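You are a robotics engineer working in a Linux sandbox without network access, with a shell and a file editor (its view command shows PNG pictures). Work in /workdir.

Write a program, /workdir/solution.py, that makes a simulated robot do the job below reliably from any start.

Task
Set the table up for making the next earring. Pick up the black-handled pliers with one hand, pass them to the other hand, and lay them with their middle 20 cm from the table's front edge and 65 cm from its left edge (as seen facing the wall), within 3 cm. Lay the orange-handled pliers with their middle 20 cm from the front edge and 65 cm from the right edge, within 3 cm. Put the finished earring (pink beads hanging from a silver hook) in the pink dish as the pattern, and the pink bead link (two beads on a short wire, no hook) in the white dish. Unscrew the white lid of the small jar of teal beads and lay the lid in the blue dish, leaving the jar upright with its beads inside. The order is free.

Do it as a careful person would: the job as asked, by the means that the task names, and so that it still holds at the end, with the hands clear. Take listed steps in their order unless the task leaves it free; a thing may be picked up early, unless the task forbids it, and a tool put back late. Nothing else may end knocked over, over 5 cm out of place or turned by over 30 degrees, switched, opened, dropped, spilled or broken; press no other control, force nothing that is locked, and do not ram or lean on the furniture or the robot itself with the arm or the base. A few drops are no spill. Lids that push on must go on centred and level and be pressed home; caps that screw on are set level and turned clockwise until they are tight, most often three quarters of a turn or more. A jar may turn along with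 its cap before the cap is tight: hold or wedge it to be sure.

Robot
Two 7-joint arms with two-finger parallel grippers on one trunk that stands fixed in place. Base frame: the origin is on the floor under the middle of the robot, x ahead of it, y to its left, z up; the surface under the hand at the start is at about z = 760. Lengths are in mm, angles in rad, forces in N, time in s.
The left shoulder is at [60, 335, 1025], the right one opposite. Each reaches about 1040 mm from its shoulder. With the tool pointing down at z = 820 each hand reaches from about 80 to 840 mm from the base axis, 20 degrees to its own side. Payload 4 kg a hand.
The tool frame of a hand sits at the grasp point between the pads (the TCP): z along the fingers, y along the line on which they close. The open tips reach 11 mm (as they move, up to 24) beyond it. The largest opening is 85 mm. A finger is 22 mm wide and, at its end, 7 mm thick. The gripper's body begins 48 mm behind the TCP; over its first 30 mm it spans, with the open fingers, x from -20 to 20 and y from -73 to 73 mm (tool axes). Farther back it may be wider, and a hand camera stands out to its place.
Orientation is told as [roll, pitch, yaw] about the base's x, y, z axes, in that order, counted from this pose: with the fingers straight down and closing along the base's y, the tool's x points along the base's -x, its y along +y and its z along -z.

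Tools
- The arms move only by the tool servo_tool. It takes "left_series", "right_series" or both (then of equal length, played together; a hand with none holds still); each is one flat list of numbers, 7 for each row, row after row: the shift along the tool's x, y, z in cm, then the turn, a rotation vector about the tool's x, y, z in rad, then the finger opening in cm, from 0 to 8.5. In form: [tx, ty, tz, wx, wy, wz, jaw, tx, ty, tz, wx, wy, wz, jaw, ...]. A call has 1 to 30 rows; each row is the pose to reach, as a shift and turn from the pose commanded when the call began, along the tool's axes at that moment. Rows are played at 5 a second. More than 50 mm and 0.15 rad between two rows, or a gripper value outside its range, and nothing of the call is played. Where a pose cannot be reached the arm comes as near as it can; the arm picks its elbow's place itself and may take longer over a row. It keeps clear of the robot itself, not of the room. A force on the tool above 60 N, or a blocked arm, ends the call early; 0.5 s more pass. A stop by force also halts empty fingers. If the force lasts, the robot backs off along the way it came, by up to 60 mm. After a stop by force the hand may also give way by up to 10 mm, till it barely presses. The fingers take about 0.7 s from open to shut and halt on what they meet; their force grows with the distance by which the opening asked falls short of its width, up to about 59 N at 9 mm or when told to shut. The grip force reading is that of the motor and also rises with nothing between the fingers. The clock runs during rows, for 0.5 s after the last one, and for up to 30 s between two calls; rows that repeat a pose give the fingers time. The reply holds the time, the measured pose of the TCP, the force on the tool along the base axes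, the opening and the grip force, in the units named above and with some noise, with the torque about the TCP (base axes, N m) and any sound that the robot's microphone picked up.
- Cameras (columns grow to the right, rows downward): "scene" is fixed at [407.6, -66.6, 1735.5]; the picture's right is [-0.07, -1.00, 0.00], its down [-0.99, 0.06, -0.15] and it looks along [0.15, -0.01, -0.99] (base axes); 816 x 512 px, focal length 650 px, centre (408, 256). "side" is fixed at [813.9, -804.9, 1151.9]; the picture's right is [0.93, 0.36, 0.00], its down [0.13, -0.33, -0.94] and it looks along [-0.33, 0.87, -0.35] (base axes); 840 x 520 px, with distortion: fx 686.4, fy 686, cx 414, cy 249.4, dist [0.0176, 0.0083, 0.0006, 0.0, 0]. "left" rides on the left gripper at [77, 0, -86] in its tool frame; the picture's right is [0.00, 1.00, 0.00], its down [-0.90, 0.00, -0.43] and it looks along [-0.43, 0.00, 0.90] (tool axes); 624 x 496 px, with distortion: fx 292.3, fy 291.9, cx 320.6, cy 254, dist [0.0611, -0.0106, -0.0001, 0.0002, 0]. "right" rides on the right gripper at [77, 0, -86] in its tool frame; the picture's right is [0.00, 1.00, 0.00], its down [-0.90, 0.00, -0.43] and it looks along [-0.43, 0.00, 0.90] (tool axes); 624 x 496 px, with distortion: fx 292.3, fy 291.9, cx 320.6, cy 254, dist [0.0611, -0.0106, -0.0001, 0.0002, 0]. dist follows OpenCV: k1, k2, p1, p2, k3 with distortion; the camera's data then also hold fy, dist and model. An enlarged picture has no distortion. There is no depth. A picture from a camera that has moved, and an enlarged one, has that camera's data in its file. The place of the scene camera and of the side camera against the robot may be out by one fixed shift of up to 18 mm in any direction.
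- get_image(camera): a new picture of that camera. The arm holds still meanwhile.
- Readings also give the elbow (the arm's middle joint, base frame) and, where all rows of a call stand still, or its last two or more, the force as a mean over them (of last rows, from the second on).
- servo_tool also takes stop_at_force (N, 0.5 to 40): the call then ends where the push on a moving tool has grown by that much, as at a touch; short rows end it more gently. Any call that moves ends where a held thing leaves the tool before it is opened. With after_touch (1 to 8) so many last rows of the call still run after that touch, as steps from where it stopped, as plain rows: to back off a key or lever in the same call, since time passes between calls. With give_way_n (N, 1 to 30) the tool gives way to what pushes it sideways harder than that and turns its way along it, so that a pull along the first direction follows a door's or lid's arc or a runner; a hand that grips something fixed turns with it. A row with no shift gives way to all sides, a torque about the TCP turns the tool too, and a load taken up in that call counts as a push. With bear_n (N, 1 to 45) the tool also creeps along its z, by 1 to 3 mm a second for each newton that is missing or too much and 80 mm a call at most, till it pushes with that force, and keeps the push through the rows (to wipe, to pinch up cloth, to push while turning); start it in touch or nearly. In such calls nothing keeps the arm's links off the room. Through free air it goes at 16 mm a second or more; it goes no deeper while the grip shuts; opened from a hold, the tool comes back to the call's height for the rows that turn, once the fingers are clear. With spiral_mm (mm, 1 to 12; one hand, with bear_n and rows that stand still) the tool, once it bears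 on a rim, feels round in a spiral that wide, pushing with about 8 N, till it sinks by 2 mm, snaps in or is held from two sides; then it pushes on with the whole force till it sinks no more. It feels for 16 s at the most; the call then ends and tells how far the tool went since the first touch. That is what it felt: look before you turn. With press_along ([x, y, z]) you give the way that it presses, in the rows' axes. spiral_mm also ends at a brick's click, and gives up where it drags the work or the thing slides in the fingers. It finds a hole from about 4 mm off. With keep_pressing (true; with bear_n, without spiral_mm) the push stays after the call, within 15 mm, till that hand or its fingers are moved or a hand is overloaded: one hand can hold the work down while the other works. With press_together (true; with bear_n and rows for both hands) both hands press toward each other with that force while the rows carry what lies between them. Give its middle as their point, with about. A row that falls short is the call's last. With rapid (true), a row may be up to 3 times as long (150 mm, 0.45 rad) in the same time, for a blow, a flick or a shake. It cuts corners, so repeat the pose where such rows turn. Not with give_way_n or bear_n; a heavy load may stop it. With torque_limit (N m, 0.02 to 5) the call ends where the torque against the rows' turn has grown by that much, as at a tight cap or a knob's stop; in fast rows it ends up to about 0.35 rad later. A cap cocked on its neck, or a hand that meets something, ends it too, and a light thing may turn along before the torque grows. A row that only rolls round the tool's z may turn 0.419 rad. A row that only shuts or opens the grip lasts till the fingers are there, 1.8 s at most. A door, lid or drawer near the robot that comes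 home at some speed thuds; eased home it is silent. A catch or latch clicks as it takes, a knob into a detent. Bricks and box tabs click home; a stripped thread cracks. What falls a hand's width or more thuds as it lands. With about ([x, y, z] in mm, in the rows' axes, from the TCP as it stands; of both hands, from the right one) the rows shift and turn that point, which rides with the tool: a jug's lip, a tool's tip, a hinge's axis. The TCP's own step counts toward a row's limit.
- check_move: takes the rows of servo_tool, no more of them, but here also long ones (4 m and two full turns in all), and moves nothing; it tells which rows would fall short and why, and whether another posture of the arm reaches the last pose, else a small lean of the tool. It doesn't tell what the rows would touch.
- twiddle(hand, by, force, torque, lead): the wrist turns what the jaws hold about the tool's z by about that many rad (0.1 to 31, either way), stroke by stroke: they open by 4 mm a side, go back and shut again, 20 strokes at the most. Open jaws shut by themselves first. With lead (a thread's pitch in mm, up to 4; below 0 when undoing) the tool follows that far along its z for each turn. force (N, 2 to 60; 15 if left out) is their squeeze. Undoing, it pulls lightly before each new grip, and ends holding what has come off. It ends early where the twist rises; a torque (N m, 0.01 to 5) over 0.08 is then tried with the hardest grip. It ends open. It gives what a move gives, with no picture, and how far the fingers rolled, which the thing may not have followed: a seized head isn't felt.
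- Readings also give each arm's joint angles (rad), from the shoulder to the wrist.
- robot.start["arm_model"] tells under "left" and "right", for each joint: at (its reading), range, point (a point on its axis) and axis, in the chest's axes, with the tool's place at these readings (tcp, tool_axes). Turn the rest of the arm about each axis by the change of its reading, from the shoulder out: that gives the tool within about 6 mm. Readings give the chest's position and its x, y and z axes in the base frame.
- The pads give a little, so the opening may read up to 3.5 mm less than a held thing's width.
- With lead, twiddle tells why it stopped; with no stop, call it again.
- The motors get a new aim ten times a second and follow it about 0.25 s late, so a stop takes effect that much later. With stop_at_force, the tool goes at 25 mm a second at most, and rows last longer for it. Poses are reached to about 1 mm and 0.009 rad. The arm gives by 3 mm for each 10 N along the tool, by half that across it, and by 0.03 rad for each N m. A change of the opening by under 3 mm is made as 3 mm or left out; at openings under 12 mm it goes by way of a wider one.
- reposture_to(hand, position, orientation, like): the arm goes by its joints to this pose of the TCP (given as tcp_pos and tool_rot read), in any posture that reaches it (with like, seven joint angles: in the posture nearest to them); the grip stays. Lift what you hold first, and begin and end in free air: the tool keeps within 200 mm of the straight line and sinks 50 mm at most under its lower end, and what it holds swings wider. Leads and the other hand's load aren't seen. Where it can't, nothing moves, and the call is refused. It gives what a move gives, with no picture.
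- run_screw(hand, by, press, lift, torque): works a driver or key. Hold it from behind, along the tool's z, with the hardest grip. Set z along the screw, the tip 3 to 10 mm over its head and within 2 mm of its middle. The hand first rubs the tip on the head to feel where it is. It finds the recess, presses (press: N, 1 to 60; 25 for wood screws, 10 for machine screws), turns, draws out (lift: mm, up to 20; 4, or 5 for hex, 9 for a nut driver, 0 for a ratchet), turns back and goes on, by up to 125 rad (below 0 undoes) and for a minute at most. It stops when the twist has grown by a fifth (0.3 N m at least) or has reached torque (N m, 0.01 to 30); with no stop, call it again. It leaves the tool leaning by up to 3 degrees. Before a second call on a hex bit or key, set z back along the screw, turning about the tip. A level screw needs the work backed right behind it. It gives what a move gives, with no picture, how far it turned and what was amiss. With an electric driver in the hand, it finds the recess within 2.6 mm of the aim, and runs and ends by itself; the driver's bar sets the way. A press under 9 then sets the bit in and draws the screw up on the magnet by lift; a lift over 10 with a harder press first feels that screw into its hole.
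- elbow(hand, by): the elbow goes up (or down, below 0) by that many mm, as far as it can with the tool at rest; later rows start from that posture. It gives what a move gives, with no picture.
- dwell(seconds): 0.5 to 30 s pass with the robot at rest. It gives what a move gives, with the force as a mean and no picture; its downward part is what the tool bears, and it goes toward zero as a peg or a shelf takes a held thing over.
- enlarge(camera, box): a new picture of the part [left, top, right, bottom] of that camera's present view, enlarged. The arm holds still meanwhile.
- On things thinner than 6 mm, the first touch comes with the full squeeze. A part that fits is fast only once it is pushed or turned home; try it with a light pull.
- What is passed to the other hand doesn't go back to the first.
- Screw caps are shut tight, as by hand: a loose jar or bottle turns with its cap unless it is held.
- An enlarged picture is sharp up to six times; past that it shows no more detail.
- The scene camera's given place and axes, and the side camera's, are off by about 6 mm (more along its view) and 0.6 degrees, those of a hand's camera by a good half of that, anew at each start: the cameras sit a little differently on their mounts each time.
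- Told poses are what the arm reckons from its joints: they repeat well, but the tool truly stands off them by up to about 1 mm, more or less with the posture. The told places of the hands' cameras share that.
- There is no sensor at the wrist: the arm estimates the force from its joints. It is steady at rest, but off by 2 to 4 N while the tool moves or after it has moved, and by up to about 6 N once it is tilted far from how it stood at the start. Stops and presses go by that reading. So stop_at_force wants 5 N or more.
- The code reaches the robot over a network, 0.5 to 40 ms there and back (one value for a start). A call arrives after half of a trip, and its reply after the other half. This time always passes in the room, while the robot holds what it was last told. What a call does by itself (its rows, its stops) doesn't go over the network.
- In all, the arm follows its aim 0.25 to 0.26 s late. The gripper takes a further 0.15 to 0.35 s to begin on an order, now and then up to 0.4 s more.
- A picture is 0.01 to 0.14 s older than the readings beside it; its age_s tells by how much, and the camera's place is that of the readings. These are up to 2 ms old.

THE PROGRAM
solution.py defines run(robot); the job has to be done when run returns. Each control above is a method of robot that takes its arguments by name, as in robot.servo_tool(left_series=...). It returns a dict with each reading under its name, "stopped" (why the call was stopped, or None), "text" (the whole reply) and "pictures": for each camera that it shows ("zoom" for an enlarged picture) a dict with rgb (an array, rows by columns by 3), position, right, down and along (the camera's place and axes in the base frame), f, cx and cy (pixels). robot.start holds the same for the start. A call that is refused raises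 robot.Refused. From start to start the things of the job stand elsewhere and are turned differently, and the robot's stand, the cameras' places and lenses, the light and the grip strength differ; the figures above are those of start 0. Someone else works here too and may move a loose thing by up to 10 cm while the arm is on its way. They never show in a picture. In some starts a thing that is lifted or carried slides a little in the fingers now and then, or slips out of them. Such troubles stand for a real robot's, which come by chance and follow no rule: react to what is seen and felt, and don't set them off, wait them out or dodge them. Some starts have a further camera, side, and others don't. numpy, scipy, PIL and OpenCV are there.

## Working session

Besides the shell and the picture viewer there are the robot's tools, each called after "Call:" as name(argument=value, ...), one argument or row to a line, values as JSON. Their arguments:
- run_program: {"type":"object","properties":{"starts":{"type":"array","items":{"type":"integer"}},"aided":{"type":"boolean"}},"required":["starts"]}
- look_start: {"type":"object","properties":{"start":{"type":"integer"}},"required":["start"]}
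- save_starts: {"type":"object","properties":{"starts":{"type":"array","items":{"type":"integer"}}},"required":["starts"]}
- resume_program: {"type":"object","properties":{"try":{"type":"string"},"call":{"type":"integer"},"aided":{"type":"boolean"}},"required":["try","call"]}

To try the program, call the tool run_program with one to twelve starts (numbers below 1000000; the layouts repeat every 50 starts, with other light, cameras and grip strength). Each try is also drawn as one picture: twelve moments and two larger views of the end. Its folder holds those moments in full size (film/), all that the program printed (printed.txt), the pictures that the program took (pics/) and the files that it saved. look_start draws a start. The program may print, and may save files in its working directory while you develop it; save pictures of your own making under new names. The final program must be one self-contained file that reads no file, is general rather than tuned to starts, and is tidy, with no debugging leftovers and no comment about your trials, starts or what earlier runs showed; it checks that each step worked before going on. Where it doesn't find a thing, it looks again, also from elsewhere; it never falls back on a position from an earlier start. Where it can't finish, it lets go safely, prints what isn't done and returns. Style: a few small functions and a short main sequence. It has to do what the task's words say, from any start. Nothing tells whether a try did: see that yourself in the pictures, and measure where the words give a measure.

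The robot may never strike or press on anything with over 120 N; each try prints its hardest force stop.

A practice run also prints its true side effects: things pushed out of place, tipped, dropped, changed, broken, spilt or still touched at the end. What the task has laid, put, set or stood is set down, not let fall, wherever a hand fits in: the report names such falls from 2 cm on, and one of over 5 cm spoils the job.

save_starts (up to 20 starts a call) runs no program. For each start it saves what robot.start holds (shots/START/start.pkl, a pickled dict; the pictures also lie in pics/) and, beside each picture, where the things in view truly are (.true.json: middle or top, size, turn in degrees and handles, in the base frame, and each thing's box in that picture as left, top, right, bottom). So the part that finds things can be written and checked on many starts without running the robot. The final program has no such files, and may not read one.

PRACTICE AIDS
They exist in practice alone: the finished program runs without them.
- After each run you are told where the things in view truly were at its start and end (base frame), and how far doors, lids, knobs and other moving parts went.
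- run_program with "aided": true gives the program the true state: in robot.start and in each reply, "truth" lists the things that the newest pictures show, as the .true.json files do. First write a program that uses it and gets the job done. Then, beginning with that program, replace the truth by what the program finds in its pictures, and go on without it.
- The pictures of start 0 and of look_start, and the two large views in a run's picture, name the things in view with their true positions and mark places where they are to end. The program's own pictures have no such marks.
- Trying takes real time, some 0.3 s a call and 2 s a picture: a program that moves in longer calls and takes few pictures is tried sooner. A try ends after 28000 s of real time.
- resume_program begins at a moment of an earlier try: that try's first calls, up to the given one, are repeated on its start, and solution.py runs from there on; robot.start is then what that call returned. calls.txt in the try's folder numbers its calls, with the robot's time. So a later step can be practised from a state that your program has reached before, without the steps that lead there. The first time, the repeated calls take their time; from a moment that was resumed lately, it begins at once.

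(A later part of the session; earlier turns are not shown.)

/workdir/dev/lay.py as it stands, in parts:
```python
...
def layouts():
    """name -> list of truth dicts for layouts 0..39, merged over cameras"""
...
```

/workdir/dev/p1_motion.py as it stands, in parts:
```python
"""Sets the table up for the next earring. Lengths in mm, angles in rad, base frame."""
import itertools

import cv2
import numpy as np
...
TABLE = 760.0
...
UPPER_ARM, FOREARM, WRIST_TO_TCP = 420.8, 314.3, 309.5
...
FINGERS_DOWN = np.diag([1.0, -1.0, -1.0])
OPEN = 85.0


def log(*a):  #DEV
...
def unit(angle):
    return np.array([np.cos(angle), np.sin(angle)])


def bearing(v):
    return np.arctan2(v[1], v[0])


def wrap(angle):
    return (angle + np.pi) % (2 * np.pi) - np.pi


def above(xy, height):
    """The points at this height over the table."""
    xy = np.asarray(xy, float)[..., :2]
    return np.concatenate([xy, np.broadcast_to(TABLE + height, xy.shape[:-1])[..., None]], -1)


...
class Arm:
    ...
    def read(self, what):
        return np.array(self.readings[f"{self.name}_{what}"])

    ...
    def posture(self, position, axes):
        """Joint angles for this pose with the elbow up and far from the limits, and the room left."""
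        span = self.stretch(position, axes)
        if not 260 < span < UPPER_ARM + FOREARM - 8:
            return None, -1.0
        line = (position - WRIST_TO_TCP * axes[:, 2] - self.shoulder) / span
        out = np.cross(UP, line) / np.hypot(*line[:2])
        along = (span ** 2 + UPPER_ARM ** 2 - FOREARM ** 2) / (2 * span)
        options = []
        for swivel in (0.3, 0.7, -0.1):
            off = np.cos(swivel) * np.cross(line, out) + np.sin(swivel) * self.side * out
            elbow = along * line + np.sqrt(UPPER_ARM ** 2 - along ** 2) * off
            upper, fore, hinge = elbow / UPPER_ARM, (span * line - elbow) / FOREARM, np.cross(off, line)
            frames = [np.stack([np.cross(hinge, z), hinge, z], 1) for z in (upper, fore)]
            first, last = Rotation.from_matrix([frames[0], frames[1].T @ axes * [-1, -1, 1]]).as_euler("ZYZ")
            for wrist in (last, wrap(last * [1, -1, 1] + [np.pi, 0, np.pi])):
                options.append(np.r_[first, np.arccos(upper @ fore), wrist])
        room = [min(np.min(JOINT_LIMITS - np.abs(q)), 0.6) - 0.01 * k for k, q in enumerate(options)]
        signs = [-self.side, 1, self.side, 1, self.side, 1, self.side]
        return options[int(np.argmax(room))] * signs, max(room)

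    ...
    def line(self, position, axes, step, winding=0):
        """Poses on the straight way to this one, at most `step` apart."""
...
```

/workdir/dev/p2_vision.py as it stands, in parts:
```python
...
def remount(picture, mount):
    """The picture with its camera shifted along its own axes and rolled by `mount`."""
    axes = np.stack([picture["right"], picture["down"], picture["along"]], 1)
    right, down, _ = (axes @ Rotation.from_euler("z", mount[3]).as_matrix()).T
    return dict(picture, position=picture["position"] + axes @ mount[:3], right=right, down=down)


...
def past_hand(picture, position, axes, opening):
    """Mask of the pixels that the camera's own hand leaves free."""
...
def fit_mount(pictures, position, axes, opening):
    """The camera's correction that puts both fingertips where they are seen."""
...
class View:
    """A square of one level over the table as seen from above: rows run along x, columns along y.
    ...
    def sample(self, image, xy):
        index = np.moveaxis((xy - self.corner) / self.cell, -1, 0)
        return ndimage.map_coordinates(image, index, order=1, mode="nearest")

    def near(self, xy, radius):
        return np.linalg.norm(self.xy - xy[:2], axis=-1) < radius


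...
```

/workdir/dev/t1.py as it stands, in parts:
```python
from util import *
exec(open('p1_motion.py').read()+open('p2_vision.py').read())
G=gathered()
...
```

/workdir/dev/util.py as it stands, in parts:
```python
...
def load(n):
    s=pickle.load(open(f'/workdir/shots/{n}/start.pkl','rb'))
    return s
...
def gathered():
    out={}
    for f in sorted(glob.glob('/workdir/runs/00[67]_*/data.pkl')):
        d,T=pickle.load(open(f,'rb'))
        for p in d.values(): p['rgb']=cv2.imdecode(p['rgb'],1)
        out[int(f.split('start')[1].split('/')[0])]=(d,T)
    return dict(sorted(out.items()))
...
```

View /workdir/view/a.png

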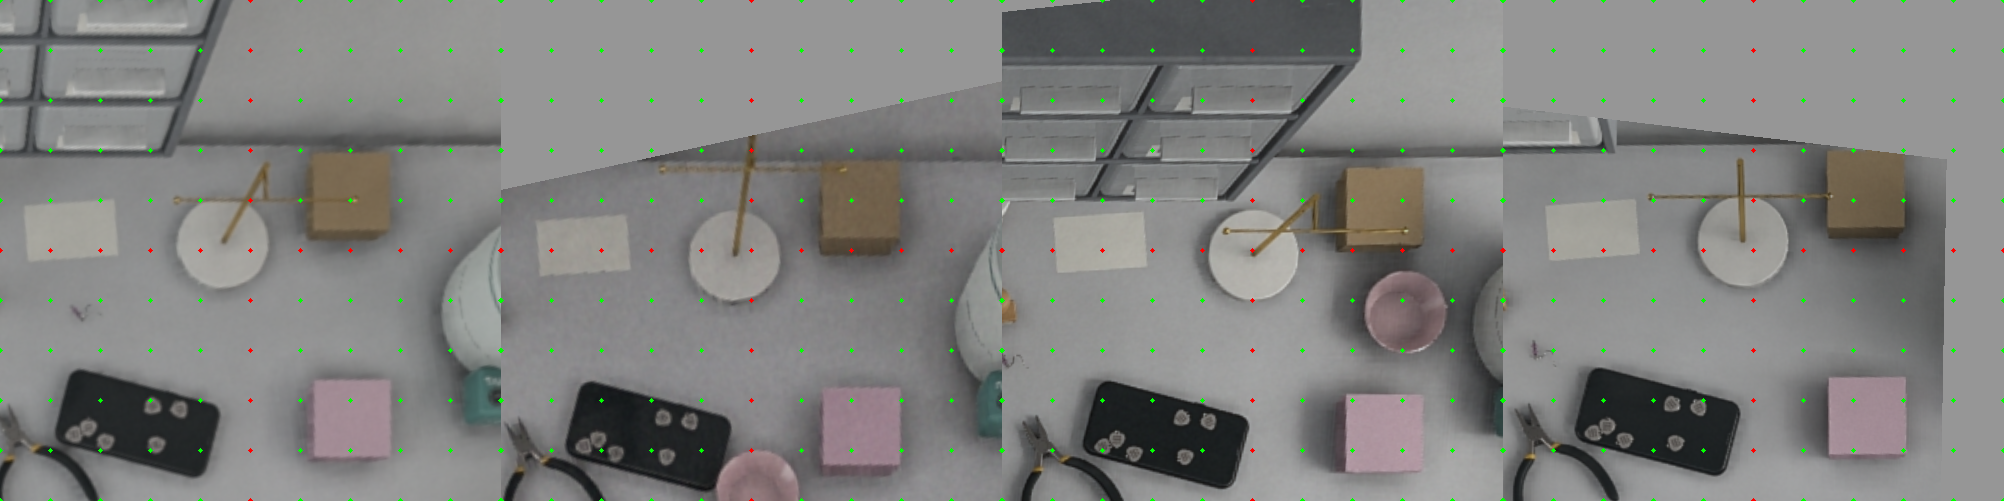

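```bash
cd /workdir/dev; python - <<'E'
s=open('p1_motion.py').read()
s=s.replace("OPEN = 85.0\n","OPEN = 85.0\nPAD_CORNER = 4.0\n")
s=s.replace('''def above(xy, height):''','''def placed(points, xy, yaw):
    """Points of a thing's own plane, with the thing at `xy` and turned by `yaw`."""
    return xy + np.asarray(points, float) @ np.array([unit(yaw), unit(yaw + np.pi / 2)])


def along(corners, count):
    """Evenly spaced points on a polyline."""
    corners = np.asarray(corners, float)
    run = np.r_[0, np.cumsum(np.linalg.norm(np.diff(corners, axis=0), axis=1))]
    return np.stack([np.interp(np.linspace(0, run[-1], count), run, c) for c in corners.T], 1)


def above(xy, height):''')
s=s.replace("""        along = (span ** 2 + UPPER_ARM ** 2 - FOREARM ** 2) / (2 * span)""","""        foot = (span ** 2 + UPPER_ARM ** 2 - FOREARM ** 2) / (2 * span)""").replace("elbow = along * line + np.sqrt(UPPER_ARM ** 2 - along ** 2) * off","elbow = foot * line + np.sqrt(UPPER_ARM ** 2 - foot ** 2) * off")
s=s.replace("import itertools\n","import itertools\nfrom collections import namedtuple\n")
open('p1_motion.py','w').write(s)
E
cat > p3_find.py <<'E'


# ---------------------------------------------------------------- recognising things

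Seen = namedtuple("Seen", "xy yaw score")
Pliers = namedtuple("Pliers", "handle nose middle colour")

# Pliers lie with the pivot at the origin and the nose along x; `handle` is the left one's centre line.
PLIERS = {
    "black pliers": Pliers(along([(-25, 20), (-34.5, 30), (-43.5, 36.5), (-53.5, 41.2), (-63.5, 44), (-74.5, 45.4),
                                  (-83, 45.2)], 16), 30, (-32, -8), (-0.33, -0.33, -0.33, 0.6)),
    "orange pliers": Pliers(along([(-17, 11.8), (-27, 13.4), (-37, 17.5), (-47, 22), (-57, 25.8), (-67, 28),
                                   (-77, 28.8), (-83, 28.4)], 16), 37, (-26, -4), (1.0, -0.4, -0.6, 0.4))}
# The earring's hook from its hinge, which is 8 mm from the middle of the two beads.
HOOK = along([(3.5, 0), (8, 0), (10.5, 3), (13.8, 4.5), (16.6, 3.2), (17.4, -0.4), (16, -7.4), (17.5, -14.5)], 30)
DISHES = ("pink dish", "white dish", "blue dish")
DISH_RADIUS, DISH_HEIGHT, DISH_FLOOR = 39.5, 23.0, 3.0
LID_RADIUS, LID_HEIGHT, JAR_HEIGHT = 22.3, 12.0, 61.0


def blur(image, sigma):
    return cv2.GaussianBlur(np.asarray(image, np.float32), (0, 0), sigma)


def peaks(view, score, least, apart):
    """The best places of a score map, as indices."""
    tops = np.argwhere((score > least) & (score == ndimage.maximum_filter(score, int(apart / view.cell))))
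    return sorted(map(tuple, tops), key=lambda k: -score[k])[:12]


def table_corner(picture, guess, side, radius):
    """The table's front corner on this side: where it is brighter than the floor along both edges."""
    view = View(picture, guess, radius + 150, 1.5, 0)
    light, inner = view.mix(0.33, 0.33, 0.33), ndimage.binary_erosion(view.valid, iterations=6)
    steps = [np.clip(sign * ndimage.gaussian_gradient(light, axis), 0, None) for axis, sign in ()]
    for axis, sign in ((0, 1), (1, -side)):
        step = sign * ndimage.gaussian_filter(light, 1.5, order=np.eye(2, dtype=int)[axis]) * inner
        inward = 1 if axis else -side
        mean = ndimage.uniform_filter1d(np.tanh(step / 0.1), 81, axis=1 - axis, origin=-40 * inward)
        steps.append(np.maximum(mean, 0))
    score = steps[0] * steps[1] * view.near(guess, radius)
    best = np.unravel_index(np.argmax(score), score.shape)
    log('corner', side, view.xy[best].round(1), score[best])  #DEV
    return view.xy[best] if score[best] > 0.05 else None


def rings(view, radius, least):
    """Circles of this radius, scored by the share of their rim that shows as an edge."""
    tone = blur(view.tone, 0.8)
    slope = cv2.Sobel(tone, cv2.CV_32F, 0, 1) + 1j * cv2.Sobel(tone, cv2.CV_32F, 1, 0)
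    inner = ndimage.binary_erosion(view.valid, iterations=3)
    energy = (np.abs(slope) ** 2).sum(2)
    if not inner.any():
        return []
    edges = (slope ** 2).sum(2) / (energy + 4 * np.median(energy[inner]) + 1e-4) * inner
    span = np.arange(-int(radius / view.cell) - 3, int(radius / view.cell) + 4) * view.cell
    offsets = span[:, None] + 1j * span
    rim = np.exp(-((np.abs(offsets) - radius) / max(view.cell, 1.0)) ** 2)
    kernel = rim * np.exp(2j * np.angle(offsets)) / rim.sum()
    score = sum(cv2.filter2D(np.float32(part(edges)), -1, np.float32(part(kernel)), borderType=cv2.BORDER_CONSTANT)
                for part in (np.real, np.imag))
    return [Seen(view.xy[k], 0.0, score[k]) for k in peaks(view, score, least, radius)]


def colour_name(view, xy, radius):
    red, green, blue = np.median(view.tone[view.near(xy, radius) & view.valid], 0)
    return np.round([red - green, blue - red, green], 2)
E
sed -i 's/steps = \[np.clip(sign \* ndimage.gaussian_gradient.*/steps = []/' p3_find.py
cat > env.py <<'E'
from util import *
import time
def logp(*a): print(*a)
exec(''.join(open(f'/workdir/dev/{f}').read() for f in sorted(__import__('os').listdir('/workdir/dev')) if f[0]=='p' and f[1].isdigit() and f.endswith('.py')))
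log=lambda *a: None
G=gathered()
for n,(d,T) in G.items():
    M={}
    for h in ('left','right'):
        f={s:d['finger_%s%d'%(h,s)] for s in (-1,1)}; M[h]=fit_mount(f,f[1]['tcp'],f[1]['axes'],f[1]['opening'])
    for k,p in list(d.items()):
        if p['cam'] in M:
            q=remount(p,M[p['cam']]); q['raw']=p; q['free']=past_hand(q,p['tcp'],p['axes'],p['opening']); d[k]=q
L=pickle.load(open('/workdir/dev/layouts.pkl','rb'))
np.set_printoptions(suppress=True,precision=2,linewidth=200)
E
cat > t2.py <<'E'
from env import *
for n,(d,T) in G.items():
    top=np.array(T['work table'][0]['top'][:2]); out=[]
    for h,s in (('left',1),('right',-1)):
        true=top+[-400,750*s]
        p=dict(d['park_'+h]['raw'],free=d['park_'+h]['free'])
        a=table_corner(p,np.array([300,100+750*s]),s,200); b=table_corner(d['corner_'+h],a,s,40)
        out+=[a-true,b-true]
    print(n,*np.round(out,1))
for n,(d,T) in G.items():
    top=np.array(T['work table'][0]['top'][:2]); t=time.time()
    v=View(d['scene'],top,560,1.5,DISH_HEIGHT); R=rings(v,DISH_RADIUS,.3)
    D=np.array([x['centre'][:2] for x in T['sorting dish']])
    print(n,'%.1fs'%(time.time()-t),[('D' if np.linalg.norm(D-r.xy,axis=1).min()<30 else str((r.xy-top).astype(int)),'%.2f'%r.score,str(colour_name(v,r.xy,30))) for r in R])
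    v=View(d['scene'],top,560,1.5,JAR_HEIGHT); R=rings(v,LID_RADIUS,.3)
    print('   lid',[(str((r.xy-top).astype(int)),'%.2f'%r.score,str(colour_name(v,r.xy,15))) for r in R[:6]])
E
python t2.py | tr -d "'"
```

```text
1 [1.5 0.5] [ 0.5 -0.5] [-7.5 -1. ] [-1.  -0.5]
2 [ 6.  -1.5] [2.  0.5] [7.5 7.5] [0.5 0.5]
5 [-1.5  7. ] [0.5 0. ] [-3.  -0.5] [0.5 0. ]
7 [-1.5 -7. ] [ 0.5 -0.5] [ 3. -4.] [ 0.5 -0.5]
11 [0.5 2. ] [ 1.  -0.5] [-1. -4.] [-0.5 -0.5]
16 [  2.  -11.5] [ 1.  -0.5] [-2.5 -2.5] [ 1.  -0.5]
19 [3. 1.] [ 0.5 -1.5] [-6.  -3.5] [-1.  0.]
23 [-0.5 -3.5] [0. 0.] [1. 4.] [0.  1.5]
1 0.3s [(D, 0.85, [ 0.18 -0.17 -0.31]), (D, 0.79, [-0.17  0.21 -0.13]), (D, 0.76, [ 0.   -0.02  0.03]), ([   5 -336], 0.70, [ 0.    0.01 -0.1 ]), ([ 52 -68], 0.69, [-0.    0.   -0.05]), ([ -23 -420], 0.67, [ 0.   -0.01 -0.15]), ([ 118 -201], 0.55, [-0.11  0.14 -1.56]), ([ 121 -369], 0.48, [ 0.16 -0.09 -0.16]), ([ 136 -114], 0.47, [-0.11  0.13 -1.52]), ([-431 -158], 0.44, [-0.    0.02 -1.87]), ([ 125 -171], 0.41, [-0.12  0.15 -1.55]), ([167 293], 0.41, [ 0.11  0.07 -0.76])]
   lid [([-173 -248], 0.93, [-0.   -0.01  0.2 ]), ([ -17 -410], 0.86, [-0.    0.   -0.08]), ([  11 -330], 0.81, [ 0.    0.   -0.04]), ([-201   80], 0.59, [-0.14  0.18 -0.03]), ([-126 -342], 0.59, [ 0.18 -0.16 -0.28]), ([104 479], 0.58, [ 0.17 -0.04 -0.2 ])]
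2 0.2s [(D, 0.90, [ 0.01 -0.05 -0.04]), (D, 0.87, [-0.23  0.27 -0.24]), (D, 0.84, [ 0.17 -0.15 -0.23]), ([   2 -305], 0.67, [-0.    0.   -0.03]), ([ -27 -387], 0.65, [ 0.01 -0.01 -0.08]), ([343 199], 0.62, [-0.   -0.01  0.02]), ([ 106 -183], 0.58, [-0.08  0.1  -1.35]), ([ 56 -44], 0.54, [-0.01  0.01 -0.04]), ([ 125 -342], 0.54, [ 0.15 -0.09 -0.07]), ([284 292], 0.53, [-0.42  0.95 -0.84]), ([ -56 -509], 0.51, [-0.48  0.12 -0.79]), ([131 -86], 0.50, [-0.09  0.11 -1.32])]
   lid [([-167 -222], 0.93, [-0.   -0.01  0.24]), ([341 191], 0.85, [-0.02  0.    0.12]), ([340  50], 0.84, [-0.01 -0.    0.08]), ([ -38 -375], 0.76, [ 0.   -0.01 -0.01]), ([  -2 -294], 0.76, [-0.    0.    0.04]), ([-128   40], 0.72, [-0.22  0.26 -0.17])]
5 0.1s [(D, 0.84, [ 0.19 -0.16 -0.3 ]), (D, 0.83, [ 0.03 -0.07 -0.06]), (D, 0.79, [-0.2   0.25 -0.31]), ([113 -99], 0.59, [-0.08  0.11 -1.53]), ([  88 -197], 0.54, [-0.07  0.11 -1.45]), ([ 332 -353], 0.50, [ 0.15 -0.4  -0.44]), ([ 112 -354], 0.49, [ 0.17 -0.09 -0.15]), ([ 22 -44], 0.47, [ 0.01  0.   -0.07]), ([-108 -515], 0.46, [-0.45  0.1  -0.83]), ([ -54 -410], 0.46, [ 0.01 -0.   -0.14]), ([ -24 -326], 0.45, [ 0.01  0.   -0.09]), ([ 341 -279], 0.41, [ 0.02 -0.02 -0.28])]
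   lid [([-182 -233], 0.94, [ 0.01 -0.02  0.16]), ([ 62 505], 0.83, [ 0.43 -0.17 -0.55]), ([ -60 -393], 0.72, [ 0.01  0.   -0.07]), ([ -38 -318], 0.67, [ 0.01  0.01 -0.03]), ([ 64 493], 0.65, [ 0.17 -0.04 -0.22]), ([-273 -230], 0.55, [ 0.03 -0.07  0.  ])]
7 0.3s [(D, 0.79, [-0.16  0.21 -0.21]), (D, 0.79, [ 0.18 -0.18 -0.27]), (D, 0.77, [ 0.02 -0.07 -0.04]), ([ 46 -63], 0.52, [ 0.   -0.   -0.03]), ([ 128 -110], 0.51, [-0.09  0.11 -1.45]), ([ 104 -204], 0.49, [-0.1   0.11 -1.49]), ([ -26 -416], 0.48, [ 0.01 -0.02 -0.02]), ([-431  -83], 0.46, [-0.03  0.04 -1.07]), ([-432 -267], 0.46, [-0.02  0.03 -1.22]), ([   2 -335], 0.45, [ 0.   -0.01  0.02]), ([275 260], 0.43, [-0.39  0.91 -0.98]), ([-431 -161], 0.40, [ 0.02 -0.03 -1.7 ])]
   lid [([-173 -245], 0.95, [ 0.   -0.02  0.24]), ([ 83 487], 0.80, [ 0.35 -0.15 -0.57]), ([ -29 -407], 0.71, [ 0.01 -0.01  0.04]), ([  -2 -326], 0.69, [ 0.01 -0.01  0.08]), ([224 358], 0.56, [-0.01 -0.01 -0.55]), ([  56 -263], 0.56, [ 0.18 -0.17 -0.24])]
11 0.3s [(D, 0.87, [ 0.19 -0.17 -0.34]), (D, 0.85, [-0.16  0.16 -0.22]), (D, 0.83, [ 0.02 -0.06 -0.08]), ([ -21 -398], 0.63, [-0.    0.   -0.05]), ([ 47 -39], 0.59, [-0.    0.   -0.05]), ([   8 -317], 0.58, [-0.    0.01 -0.02]), ([-425  -42], 0.53, [-0.01  0.01 -1.1 ]), ([136 -95], 0.53, [-0.14  0.18 -1.58]), ([ 124 -350], 0.51, [ 0.15 -0.07 -0.08]), ([-423 -216], 0.47, [-0.03  0.04 -0.87]), ([ 112 -191], 0.47, [-0.15  0.19 -1.6 ]), ([ 124 -326], 0.42, [ 0.15 -0.07 -0.09])]
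   lid [([-167 -231], 0.94, [-0.01 -0.01  0.18]), ([ -15 -389], 0.88, [-0.01  0.01  0.01]), ([  11 -311], 0.85, [-0.01  0.02  0.04]), ([  71 -243], 0.64, [ 0.18 -0.16 -0.29]), ([-135 -333], 0.60, [ 0.01 -0.05  0.05]), ([-203 -122], 0.59, [-0.16  0.17 -0.14])]
16 0.2s [(D, 0.85, [-0.22  0.27 -0.35]), (D, 0.84, [ 0.17 -0.16 -0.3 ]), (D, 0.80, [ 0.02 -0.07 -0.13]), ([   4 -335], 0.66, [-0.01  0.01 -0.03]), ([ 107 -206], 0.56, [-0.12  0.15 -1.47]), ([355 256], 0.53, [-0.    0.01 -1.24]), ([ 127 -335], 0.53, [ 0.15 -0.08 -0.07]), ([ 136 -105], 0.52, [-0.11  0.14 -1.46]), ([ 50 -41], 0.52, [-0.    0.01 -0.07]), ([ 127 -360], 0.52, [ 0.15 -0.08 -0.07]), ([347 178], 0.49, [-0.01 -0.    0.02]), ([283 272], 0.48, [-0.37  0.88 -0.91])]
   lid [([-165 -243], 0.96, [ 0.01 -0.02  0.2 ]), ([  -2 -327], 0.83, [-0.01  0.01  0.03]), ([338 167], 0.76, [-0.01 -0.    0.03]), ([340  28], 0.74, [-0.01 -0.01  0.07]), ([-189 -317], 0.73, [ 0.03 -0.07 -0.05]), ([ -35 -243], 0.70, [ 0.16 -0.15 -0.2 ])]
19 0.2s [(D, 0.86, [-0.17  0.21 -0.25]), (D, 0.82, [ 0.16 -0.14 -0.42]), (D, 0.74, [ 0.01 -0.06 -0.1 ]), (D, 0.57, [ 0.02 -0.07 -0.05]), ([ -38 -410], 0.56, [ 0.   -0.03  0.07]), ([ 124 -110], 0.53, [-0.12  0.15 -1.58]), ([ 113 -330], 0.51, [ 0.01  0.02 -0.48]), ([ 40 -41], 0.51, [-0.    0.   -0.07]), ([ -12 -329], 0.51, [-0.01  0.    0.07]), ([ 103 -194], 0.51, [-0.13  0.15 -1.57]), ([ 352 -371], 0.50, [ 0.15 -0.41 -0.25]), ([ 113 -369], 0.46, [ 0.15 -0.09  0.  ])]
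   lid [([-177 -248], 0.88, [-0.01 -0.01  0.21]), ([ -42 -390], 0.75, [-0.   -0.    0.11]), ([ -14 -311], 0.74, [-0.    0.    0.11]), ([-182   86], 0.63, [-0.17  0.21 -0.17]), ([ -57 -224], 0.62, [ 0.01 -0.06  0.04]), ([ 218 -360], 0.54, [ 0.16 -0.15 -0.32])]
23 0.2s [(D, 0.84, [ 0.01 -0.06 -0.05]), (D, 0.83, [-0.23  0.27 -0.29]), (D, 0.80, [ 0.17 -0.15 -0.22]), ([104 -90], 0.58, [-0.09  0.12 -1.39]), ([ -56 -387], 0.55, [ 0.01 -0.02  0.01]), ([-504   32], 0.53, [-0.01  0.02 -1.64]), ([323 191], 0.53, [-0.01 -0.01 -0.04]), ([ 22 -26], 0.51, [-0.    0.   -0.05]), ([ 314 -347], 0.50, [ 0.15 -0.41 -0.31]), ([  97 -347], 0.49, [ 0.15 -0.09 -0.02]), ([  82 -171], 0.48, [-0.1   0.13 -1.4 ]), ([ 260 -221], 0.47, [ 0.01 -0.04  0.1 ])]
   lid [([-191 -230], 0.91, [-0.   -0.02  0.22]), ([311  38], 0.86, [-0.01 -0.01  0.05]), ([311 176], 0.85, [-0.01 -0.01  0.02]), ([ -65 -365], 0.77, [-0.   -0.    0.06]), ([ -36 -287], 0.74, [-0.    0.    0.09]), ([ 217 -516], 0.67, [-0.05  0.02 -0.26])]
```

```bash
cd /workdir/dev; python - <<'E'
s=open('p3_find.py').read()
s=s[:s.index("def rings(")]+'''def rings(view, radius, least):
    """Circles of this radius, scored by the share of their rim that shows as a sharp edge."""
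    tone = blur(view.tone, 0.8) - blur(view.tone, 2.5)
    slope = cv2.Sobel(tone, cv2.CV_32F, 0, 1) + 1j * cv2.Sobel(tone, cv2.CV_32F, 1, 0)
    inner = ndimage.binary_erosion(view.valid, iterations=4)
    if not inner.any():
        return []
    energy = (np.abs(slope) ** 2).sum(2)
    edges = (slope ** 2).sum(2) / (energy + 4 * np.median(energy[inner]) + 0.003) * inner
    span = np.arange(-int(radius / view.cell) - 3, int(radius / view.cell) + 4) * view.cell
    offsets = span[:, None] + 1j * span
    rim = np.exp(-((np.abs(offsets) - radius) / max(view.cell, 1.0)) ** 2)
    kernel = rim * np.exp(2j * np.angle(offsets)) / rim.sum()
    score = sum(cv2.filter2D(np.float32(part(edges)), -1, np.float32(part(kernel)), borderType=cv2.BORDER_CONSTANT)
                for part in (np.real, np.imag))
    return [Seen(view.xy[k], 0.0, score[k]) for k in peaks(view, score, least, radius)]


def glaze(view, xy, inner, outer):
    """The colour of a pale, ring-shaped patch: pink, blue, white or None."""
    tones = view.tone[view.near(xy, outer) & ~view.near(xy, inner) & view.valid]
    if len(tones) < 30 or np.percentile(tones.max(1), 12) < -0.75:
        return None
    red, green, blue = np.median(tones, 0)
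    if DEBUG: print('     glaze', xy, np.round([red - green, blue - red, green, np.percentile(tones.max(1), 12)], 2))  #DEV
    if abs(red - green) < 0.07:
        return "white" if abs(blue - red) < 0.17 else None
    return "pink" if 0.07 < red - green < 0.35 else "blue" if blue - red > 0.07 else None


def find_dishes(picture, centre, radius):
    view = View(picture, centre, radius, grain(picture), DISH_HEIGHT)
    return [(f"{glaze(view, ring.xy, 28, 38)} dish", ring) for ring in rings(view, DISH_RADIUS, 0.42)]


def find_lids(picture, centre, radius, height):
    view = View(picture, centre, radius, grain(picture), height)
    return [ring for ring in rings(view, LID_RADIUS, 0.42) if glaze(view, ring.xy, 0, 19) == "white"
            and view.mix(0, 1, 0)[view.near(ring.xy, 19)].mean() > -0.05]


def shows_teal(picture, xy):
    """Whether teal beads are seen at the foot of a jar that stands here."""
    view = View(picture, xy, 16, 0.5, 8)
    teal = (view.mix(-1, 0.5, 0.5) > 0.15) & (view.mix(0, 1, 0) < -0.25)
    if DEBUG: print('     teal', teal.mean())  #DEV
    return teal.mean() > 0.08


def pliers_marks(kind):
    """Points on the handles (weight above 0) and beside them (below 0)."""
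    handle = PLIERS[kind].handle
    across = np.gradient(handle, axis=0) @ [[0, 1], [-1, 0]]
    across /= np.linalg.norm(across, axis=1, keepdims=True)
    offsets, weights = (0, -2.5, 2.5, -8, 8, -12, 12), (1 / 3,) * 3 + (-1 / 4,) * 4
    points = np.concatenate([handle + offset * across for offset in offsets])
    return np.concatenate([points, points * [1, -1]]), np.tile(np.repeat(weights, len(handle)), 2) / (2 * len(handle))


def handle_colour(view, kind):
    *mix, least = PLIERS[kind].colour
    return np.clip((view.mix(*mix) - least) / 0.4, 0, 1)


def fit_pliers(view, kind, xy, yaw):
    """The pliers' pose, starting from a rough one."""
    points, weights = pliers_marks(kind)
    evidence, pose = handle_colour(view, kind), np.r_[xy, 50 * yaw]
    for sigma in (4.0, 1.2):
        image = blur(evidence, sigma / view.cell)
        fit = minimize(lambda p: -view.sample(image, placed(points, p[:2], p[2] / 50)) @ weights, pose,
                       method="Nelder-Mead", options=dict(initial_simplex=pose + sigma * np.eye(4, 3), xatol=0.05))
        pose = fit.x
    return Seen(pose[:2], wrap(pose[2] / 50), -fit.fun)


def find_pliers(picture, centre, radius, kind):
    view = View(picture, centre, radius, 2.5, 7)
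    evidence = blur(handle_colour(view, kind), 0.8)
    points, weights = pliers_marks(kind)
    yaws, scores = np.linspace(-np.pi, np.pi, 48, endpoint=False), []
    for yaw in yaws:
        kernel = np.zeros((65, 65), np.float32)
        np.add.at(kernel, tuple(np.rint(placed(points + [50, 0], 0, yaw) / view.cell + 32).astype(int).T), weights)
        scores.append(cv2.filter2D(evidence, -1, kernel, borderType=cv2.BORDER_CONSTANT))
    best, fine = yaws[np.argmax(scores, 0)], View(picture, centre, radius, grain(picture), 7)
    fits = [fit_pliers(fine, kind, view.xy[k] + 50 * unit(best[k]), best[k])
            for k in peaks(view, np.max(scores, 0), 0.25, 50)[:4]]
    return sorted((f for f in fits if f.score > 0.2), key=lambda f: -f.score)


def pinkness(view):
    """How much pinker than its surroundings each place is."""
    pink, stride = view.mix(0.5, -1, 0.5), max(int(2 / view.cell), 1)
    ground = ndimage.median_filter(pink[::stride, ::stride], int(18 / (stride * view.cell)) | 1)
    return pink - cv2.resize(ground, pink.shape[::-1])


def pink_specks(picture, centre, radius):
    """Places that may be a pair of pink beads, the likeliest first."""
    view = View(picture, centre, radius, max(grain(picture), 1.0), 3)
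    pink = pinkness(view) * (blur(view.mix(0.33, 0.33, 0.33), 5 / view.cell) > -0.75)
    busy = blur(np.abs(pink), 9 / view.cell) - 0.14 * blur(np.abs(pink), 3 / view.cell)
    score = blur(pink, 2.5 / view.cell) - 2 * np.maximum(busy, 0)
    return [Seen(view.xy[k], 0.0, score[k]) for k in peaks(view, score, 0.0, 16)]


def bead_pairs(picture, centre):
    """Earrings and links in a close picture; an earring's yaw points from its beads to its hinge."""
    view = View(picture, centre, 42, 0.2, 2.8)
    pink = blur(pinkness(view), 2)
    beads = ndimage.binary_closing(ndimage.binary_opening(pink > 0.09, iterations=3), iterations=5)
    light = view.mix(0.33, 0.33, 0.33)
    wire = np.clip(blur(np.abs(blur(light, 0.8) - blur(light, 4)), 3) / 0.05 - 0.3, 0, 1)
    wire *= ndimage.binary_erosion(view.valid, iterations=10) & ~ndimage.binary_dilation(beads, iterations=5)
    labels, count = ndimage.label(beads)
    found = []
    for label in range(1, count + 1):
        cells = view.xy[labels == label]
        spread, axes = np.linalg.eigh(np.cov(cells.T))
        width, length = np.sqrt(spread)
        if DEBUG: print('     blob', cells.mean(0), len(cells) * .04, width, length)  #DEV
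        if not (0.8 < width < 1.9 and 2.5 < length < 4.1):
            continue
        xy, axis = cells.mean(0), bearing(axes[:, 1])
        score, yaw = max((view.sample(wire, placed(HOOK * [1, flip], xy + 8 * unit(yaw), yaw + fold)).mean(), yaw)
                         for yaw in (axis, axis + np.pi) for flip in (1, -1) for fold in np.arange(-2.2, 2.2, 0.04))
        found.append(("earring" if score > 0.5 else "link", Seen(xy, wrap(yaw), score)))
    return found
'''
s=s.replace('''def peaks(''','''def grain(picture):
    """The size of a pixel on the table."""
    return float(np.clip((picture["position"][2] - TABLE) / picture["f"], 0.6, 1.5))


def peaks(''').replace("Seen = namedtuple","DEBUG = False  #DEV\nSeen = namedtuple")
open('p3_find.py','w').write(s)
E
cat > t3.py <<'E'
from env import *
import env
fm=lambda s,o=0:'(%.0f,%.0f) %.2f'%(*(s.xy-o),s.score)
for n,(d,T) in G.items():
    top=np.array(T['work table'][0]['top'][:2]); D=np.array([x['centre'][:2] for x in T['sorting dish']])
    for k in ('scene','link','earring','black','goal_black','orange','jar','goal_orange'):
        p=d[k]; t=time.time()
        c,r=(top,560) if k=='scene' else (p['position'][:2],220)
        o=[]
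        for nm,s in find_dishes(p,c,r):
            if nm.startswith('None'): continue
            e=s.xy-D[np.linalg.norm(D-s.xy,axis=1).argmin()]
            o.append(nm[:4]+(' e(%.0f,%.0f) %.2f'%(*e,s.score) if np.linalg.norm(e)<30 else ' FALSE'+fm(s,top)))
        for s in find_lids(p,c,r,JAR_HEIGHT): o.append('lid'+fm(s,top+[-170,-240])+' teal'*int(shows_teal(p,s.xy)))
        for s in find_lids(p,c,r,LID_HEIGHT): o.append('LOW'+fm(s,top))
        for kind,nm in (('black pliers','flat-nose pliers handle'),('orange pliers','round-nose pliers handle')):
            for s in find_pliers(p,c,r,kind): o.append(kind[:3]+fm(s,np.array(T[nm][0]['pivot'][:2]))+' %.0f'%np.degrees(s.yaw))
        print(n,k,'%.1fs'%(time.time()-t),'; '.join(o))
E
python t3.py
```

```text
1 scene 5.1s whit e(-4,-8) 0.72; pink e(-2,-10) 0.72; blue e(-3,-5) 0.65; whit FALSE(48,-66) 0.54; pink FALSE(122,-370) 0.48; lid(-3,-8) 0.77; lid(52,762) 0.49; LOW(-191,-256) 0.72; bla(0,-5) 0.94 24; bla(13,-220) 0.37 -76; bla(39,-10) 0.37 68; bla(36,-47) 0.36 49; ora(-2,-8) 0.90 86; ora(-50,-99) 0.41 -94; ora(33,-105) 0.41 -94
1 link 1.3s bla(-3,4) 0.75 26; ora(-1,-4) 0.52 85
1 earring 1.4s bla(-1,2) 0.86 26; bla(38,-5) 0.38 68; bla(8,-215) 0.36 -78; bla(64,-59) 0.34 27; ora(-2,-0) 0.30 85
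1 black 1.4s bla(-2,-0) 0.93 24; bla(59,-53) 0.44 33; bla(-22,-68) 0.34 52; bla(-2,-98) 0.30 99; ora(-2,-2) 0.75 86; ora(32,-99) 0.43 -95
1 goal_black 1.3s blue e(-1,-1) 0.73; bla(-510,84) 0.34 -116; bla(-506,209) 0.34 111
1 orange 1.6s whit e(1,-2) 0.77; bla(-0,-1) 0.93 24; bla(-1,-31) 0.40 81; bla(-47,-138) 0.38 -85; bla(-145,-136) 0.31 -135; ora(0,-3) 0.90 86; ora(34,-99) 0.40 -95; ora(-48,-93) 0.40 -94
1 jar 1.4s pink e(1,-1) 0.77; lid(0,-1) 0.87
1 goal_orange 1.5s whit e(-0,-1) 0.69; lid(3,-1) 0.60; bla(-502,-252) 0.25 -111; bla(-507,-127) 0.25 116; bla(-498,-92) 0.23 -108; bla(-509,33) 0.23 118
2 scene 4.0s whit e(1,18) 0.84; pink e(4,19) 0.77; blue e(2,16) 0.75; whit FALSE(298,-216) 0.70; whit FALSE(-29,-392) 0.60; whit FALSE(-0,-310) 0.53; pink FALSE(126,-346) 0.50; lid(3,18) 0.77; lid(507,289) 0.75; lid(135,-136) 0.73; lid(507,428) 0.65; lid(164,-56) 0.64; lid(558,313) 0.47; LOW(-167,-239) 0.79; LOW(-28,-396) 0.76; LOW(362,50) 0.75; LOW(2,-314) 0.65; LOW(362,198) 0.64; LOW(416,78) 0.48; bla(3,18) 0.90 24; bla(42,-24) 0.38 47; bla(137,299) 0.37 -147; bla(-692,-434) 0.30 -152; ora(2,14) 0.83 86; ora(-44,-75) 0.40 -93; ora(37,-80) 0.38 -95
2 link 0.7s bla(0,3) 0.83 26
2 earring 0.8s bla(5,-3) 0.56 22; bla(-3,-53) 0.41 63; bla(40,-5) 0.37 69; bla(16,-213) 0.36 -75
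2 black 0.9s whit e(4,-1) 0.72; lid(182,144) 0.55; bla(3,-1) 0.94 24; bla(63,-55) 0.44 32; bla(-18,-68) 0.33 51; bla(0,-100) 0.30 100
2 goal_black 0.8s bla(-513,-49) 0.35 -125; bla(-489,73) 0.34 102; bla(-505,154) 0.28 -116
2 orange 0.9s blue e(-1,-0) 0.79; whit e(-3,2) 0.75; LOW(-22,-112) 0.62; bla(-245,-160) 0.32 -134; bla(-201,-43) 0.32 93; bla(-264,-133) 0.26 -86; ora(-1,-0) 0.89 86; ora(-49,-90) 0.40 -93; ora(33,-95) 0.40 -95
2 jar 0.9s pink e(-2,4) 0.78; lid(-1,1) 0.84; bla(-202,-45) 0.26 92; ora(-2,0) 0.45 87; ora(-49,-93) 0.40 -92
2 goal_orange 0.8s lid(-2,6) 0.69; bla(-202,-164) 0.35 -55; bla(-227,-42) 0.35 78; bla(-494,-44) 0.30 -102; bla(-520,78) 0.30 126; ora(-1,1) 0.87 86; ora(-49,-90) 0.44 -93; ora(34,-96) 0.34 -95
5 scene 2.9s whit e(-12,6) 0.75; pink e(-11,8) 0.72; blue e(-12,6) 0.62; whit FALSE(278,-232) 0.56; whit FALSE(-20,-324) 0.50; whit FALSE(30,-52) 0.45; pink FALSE(112,-354) 0.43; lid(-12,7) 0.78; lid(135,-77) 0.59; LOW(-170,-242) 0.74; LOW(-16,-328) 0.58; bla(-12,9) 0.93 25; bla(28,-35) 0.37 48; bla(2,-206) 0.36 -76; bla(26,5) 0.36 69; ora(-12,6) 0.87 86; ora(-60,-85) 0.42 -94; ora(22,-89) 0.38 -95
5 link 0.8s bla(-2,6) 0.69 27; bla(-122,0) 0.48 158
5 earring 0.9s blue e(3,0) 0.63; ora(1,-0) 0.60 87; ora(-46,-91) 0.42 -93
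5 black 0.9s bla(2,-0) 0.93 24; bla(46,-43) 0.51 44; bla(-18,-67) 0.33 51
5 goal_black 0.9s blue e(3,2) 0.42; bla(-485,45) 0.28 101; bla(-513,-77) 0.28 -127; bla(-504,352) 0.26 113; bla(-505,226) 0.26 -114
5 orange 0.9s whit e(2,3) 0.65; lid(-49,45) 0.52; LOW(-256,-236) 0.53; bla(-267,-145) 0.29 -133; bla(-224,-28) 0.29 93; ora(-0,1) 0.89 86; ora(34,-95) 0.40 -95; ora(-48,-89) 0.40 -93
5 jar 0.9s whit e(1,1) 0.81; lid(-0,1) 0.85; lid(-64,5) 0.63; bla(-268,-149) 0.30 -134; bla(-225,-32) 0.30 93; ora(-2,0) 0.40 88; ora(-47,-95) 0.35 -90
5 goal_orange 1.7s blue e(1,1) 0.76; whit e(0,3) 0.46; lid(-88,166) 0.77 teal; lid(-1,2) 0.61; LOW(-277,-66) 0.66; bla(-247,-26) 0.34 78; bla(-222,-149) 0.34 -55; bla(-500,-266) 0.25 -111; bla(-505,-141) 0.25 115; ora(0,1) 0.88 86; ora(-47,-89) 0.44 -93; ora(35,-95) 0.35 -95
7 scene 5.2s whit e(-2,-6) 0.74; pink e(-2,-3) 0.70; blue e(-3,-8) 0.67; whit FALSE(42,-65) 0.48; whit FALSE(-30,-418) 0.44; lid(-2,-5) 0.87; lid(136,-170) 0.64; lid(165,-90) 0.56; lid(-32,-90) 0.42; LOW(-176,-245) 0.79; LOW(-32,-422) 0.57; LOW(-2,-336) 0.51; bla(-4,-4) 0.93 23; bla(260,336) 0.43 -73; bla(274,463) 0.39 61; bla(8,-218) 0.38 -76; ora(-4,-6) 0.85 86; ora(-50,-94) 0.41 -93; ora(30,-100) 0.40 -94
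7 link 1.0s bla(-2,6) 0.84 25; bla(-127,-1) 0.47 161; bla(34,21) 0.30 -31; bla(-90,36) 0.30 -163
7 earring 0.8s bla(-30,-19) 0.36 -169; bla(95,-46) 0.35 -35; bla(131,382) 0.31 68; bla(158,371) 0.30 117
7 black 0.9s whit FALSE(50,-58) 0.48; bla(0,2) 0.96 23; bla(40,-4) 0.38 67; bla(36,-40) 0.35 49; bla(-49,-139) 0.35 -86; ora(-1,1) 0.89 86; ora(33,-96) 0.43 -95; ora(-50,-89) 0.37 -94
7 goal_black 0.9s blue e(-1,2) 0.84
7 orange 1.0s pink e(-2,2) 0.82; lid(171,-33) 0.45; bla(-3,-6) 0.72 20; bla(-7,-50) 0.40 66; bla(-20,-162) 0.37 -127; bla(42,-196) 0.33 -40; ora(-1,-1) 0.90 86; ora(-49,-90) 0.41 -94; ora(33,-96) 0.40 -95
7 jar 0.9s whit e(-1,1) 0.67; lid(-1,-0) 0.87
7 goal_orange 0.8s lid(-3,0) 0.49; bla(-511,54) 0.23 116
11 scene 3.9s whit e(5,10) 0.78; pink e(4,10) 0.75; blue e(4,10) 0.72; whit FALSE(49,-50) 0.49; pink FALSE(124,-352) 0.47; lid(4,8) 0.85; lid(150,-150) 0.75; lid(177,-76) 0.61; lid(33,-100) 0.48; LOW(-179,-236) 0.76; LOW(-24,-407) 0.75; LOW(4,-323) 0.58; bla(3,11) 0.95 24; bla(43,4) 0.37 67; bla(14,-207) 0.37 -76; bla(-18,-57) 0.35 53; ora(2,9) 0.87 86; ora(37,-87) 0.40 -94; ora(-44,-81) 0.40 -93
11 link 1.1s bla(-2,3) 0.73 25; bla(35,17) 0.30 -30; bla(-89,33) 0.30 -164
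11 earring 1.0s whit FALSE(47,-51) 0.44; bla(-1,1) 0.92 25; bla(-95,-99) 0.51 -111; bla(-56,-154) 0.43 -89; bla(6,-34) 0.40 70; ora(-1,-2) 0.81 86; ora(34,-100) 0.41 -95; ora(-51,-94) 0.33 -94
11 black 0.9s whit FALSE(49,-61) 0.44; bla(-0,-1) 0.96 24; bla(-100,-96) 0.49 -116; bla(61,-52) 0.39 34; bla(-20,-68) 0.34 52; ora(-1,-2) 0.70 86; ora(33,-99) 0.43 -95
11 goal_black 1.0s 
11 orange 1.2s pink e(1,1) 0.54; lid(168,-29) 0.52; bla(-1,-6) 0.70 21; bla(-7,-51) 0.36 66; bla(-14,-165) 0.32 -122; bla(-43,-191) 0.28 -146; ora(1,-2) 0.89 86; ora(-47,-91) 0.40 -94; ora(35,-97) 0.40 -95
11 jar 1.0s blue e(1,-2) 0.79; whit e(1,1) 0.72; lid(1,-0) 0.80; lid(10,-92) 0.69; LOW(-157,-363) 0.53
11 goal_orange 0.9s blue e(2,-0) 0.74; lid(1,-1) 0.79
16 scene 4.1s whit e(6,-4) 0.82; whit FALSE(298,-241) 0.79; pink e(5,-3) 0.78; blue e(2,-3) 0.75; pink FALSE(125,-361) 0.56; whit FALSE(51,-60) 0.46; pink FALSE(342,-361) 0.43; lid(5,-4) 0.92; lid(507,408) 0.69; lid(507,267) 0.67; lid(166,-92) 0.67; lid(467,-21) 0.45; LOW(-165,-239) 0.85; LOW(369,194) 0.75; LOW(371,47) 0.71; LOW(4,-333) 0.62; LOW(322,-219) 0.46; bla(4,1) 0.95 24; bla(-120,-3) 0.49 158; ora(4,-3) 0.88 86; ora(-43,-93) 0.42 -94; ora(38,-100) 0.39 -95
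16 link 0.9s bla(-3,3) 0.81 25; bla(34,18) 0.33 -32; bla(-90,35) 0.33 -164; bla(-179,10) 0.30 84; ora(-2,-2) 0.63 86; ora(35,-95) 0.31 -93
16 earring 0.9s bla(-0,3) 0.54 26; bla(-122,2) 0.44 155; bla(-41,-165) 0.33 -154; bla(55,-40) 0.29 48
16 black 0.9s whit FALSE(50,-59) 0.43; bla(-2,1) 0.93 24; bla(38,-6) 0.36 67; bla(11,-210) 0.34 -75; bla(33,-41) 0.34 50; ora(-2,-1) 0.45 86
16 goal_black 0.8s blue e(-1,-2) 0.81
16 orange 0.9s pink e(2,-3) 0.68; bla(-4,-13) 0.35 17; bla(-129,-70) 0.33 -148; bla(-19,-69) 0.31 51; bla(20,-110) 0.30 29; ora(1,-3) 0.90 86; ora(-47,-93) 0.40 -94; ora(36,-99) 0.40 -94
16 jar 0.9s whit e(1,-1) 0.74; lid(0,-2) 0.85
16 goal_orange 0.7s lid(4,-2) 0.61
19 scene 3.4s blue e(-7,-6) 0.76; pink e(-8,-8) 0.74; whit e(-8,-6) 0.67; whit FALSE(288,-244) 0.67; whit FALSE(-38,-416) 0.63; whit FALSE(-8,-330) 0.53; pink FALSE(342,-371) 0.48; pink FALSE(116,-370) 0.45; whit FALSE(42,-60) 0.44; lid(-8,-8) 0.77; lid(130,-155) 0.74; lid(160,-70) 0.58; lid(110,6) 0.54; LOW(-184,-268) 0.77; LOW(-38,-424) 0.69; LOW(-6,-335) 0.53; LOW(-60,-250) 0.48; bla(-8,-5) 0.94 24; bla(324,-284) 0.39 -20; bla(32,-12) 0.37 67; bla(-611,-537) 0.24 -82; ora(-8,-9) 0.87 86; ora(-55,-98) 0.41 -94; ora(26,-104) 0.40 -95
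19 link 0.8s bla(-1,6) 0.79 25; bla(37,21) 0.32 -30; bla(-87,36) 0.32 -163
19 earring 0.9s bla(3,2) 0.95 23; bla(41,-2) 0.40 68; bla(67,-54) 0.36 28
19 black 0.9s bla(1,1) 0.95 23; bla(61,-48) 0.40 35; bla(-20,-65) 0.33 52; bla(1,-96) 0.29 98
19 goal_black 1.0s blue e(0,1) 0.80; bla(-510,90) 0.31 -117; bla(-504,214) 0.31 111
19 orange 0.9s whit e(-2,2) 0.72; lid(-1,0) 0.61 teal; ora(-2,0) 0.89 86; ora(-49,-89) 0.40 -94; ora(33,-95) 0.40 -95
19 jar 0.8s lid(-1,1) 0.75
19 goal_orange 0.9s lid(-1,1) 0.69 teal; bla(-190,-180) 0.34 -56; bla(-213,-57) 0.34 77; bla(-190,-34) 0.30 125; bla(-507,-122) 0.25 116; ora(-1,1) 0.87 86; ora(-49,-93) 0.44 -93; ora(35,-96) 0.34 -94
23 scene 3.6s whit e(-22,10) 0.80; pink e(-24,12) 0.74; whit FALSE(266,-221) 0.73; blue e(-22,8) 0.72; whit FALSE(-54,-392) 0.58; whit FALSE(18,-46) 0.47; pink FALSE(100,-346) 0.47; lid(110,-131) 0.77; lid(-21,10) 0.76; lid(476,418) 0.74; lid(476,282) 0.72; lid(138,-52) 0.64; lid(58,46) 0.48; LOW(-53,-400) 0.79; LOW(-190,-254) 0.77; LOW(343,178) 0.73; LOW(343,32) 0.67; LOW(-24,-317) 0.60; LOW(-100,-216) 0.43; bla(-24,11) 0.92 24; bla(13,5) 0.36 68; bla(16,-32) 0.36 46; bla(-22,-206) 0.33 -83; ora(-22,8) 0.84 86; ora(-69,-82) 0.42 -93; ora(11,-88) 0.38 -95
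23 link 0.8s bla(-1,7) 0.73 26; bla(-134,-100) 0.31 -95; bla(-203,22) 0.30 84; bla(36,20) 0.29 -31; ora(1,2) 0.48 85
23 earring 0.8s bla(4,2) 0.41 23; bla(-25,-41) 0.33 135; bla(-14,-22) 0.28 -173
23 black 0.9s lid(138,57) 0.42; bla(3,2) 0.97 23; bla(42,-3) 0.37 68; bla(68,-56) 0.35 28; bla(-17,-66) 0.33 51; ora(1,3) 0.43 86
23 goal_black 0.9s blue e(2,3) 0.80
23 orange 0.9s blue e(-0,-1) 0.66; whit e(-2,1) 0.44; bla(-30,-71) 0.32 51; bla(-106,-213) 0.30 -116; bla(-34,-103) 0.29 47; bla(-175,-17) 0.26 93; ora(-2,-1) 0.89 86; ora(-50,-91) 0.40 -94; ora(32,-97) 0.39 -95
23 jar 1.5s whit e(-6,-2) 0.48; lid(-1,-1) 0.80; lid(61,9) 0.46; LOW(-88,-234) 0.52
23 goal_orange 1.6s blue e(-1,-2) 0.57; whit e(-6,4) 0.51; lid(-2,-1) 0.76; lid(59,45) 0.52; LOW(-89,-229) 0.59; ora(-9,-6) 0.38 91; ora(-48,-101) 0.37 -87
```

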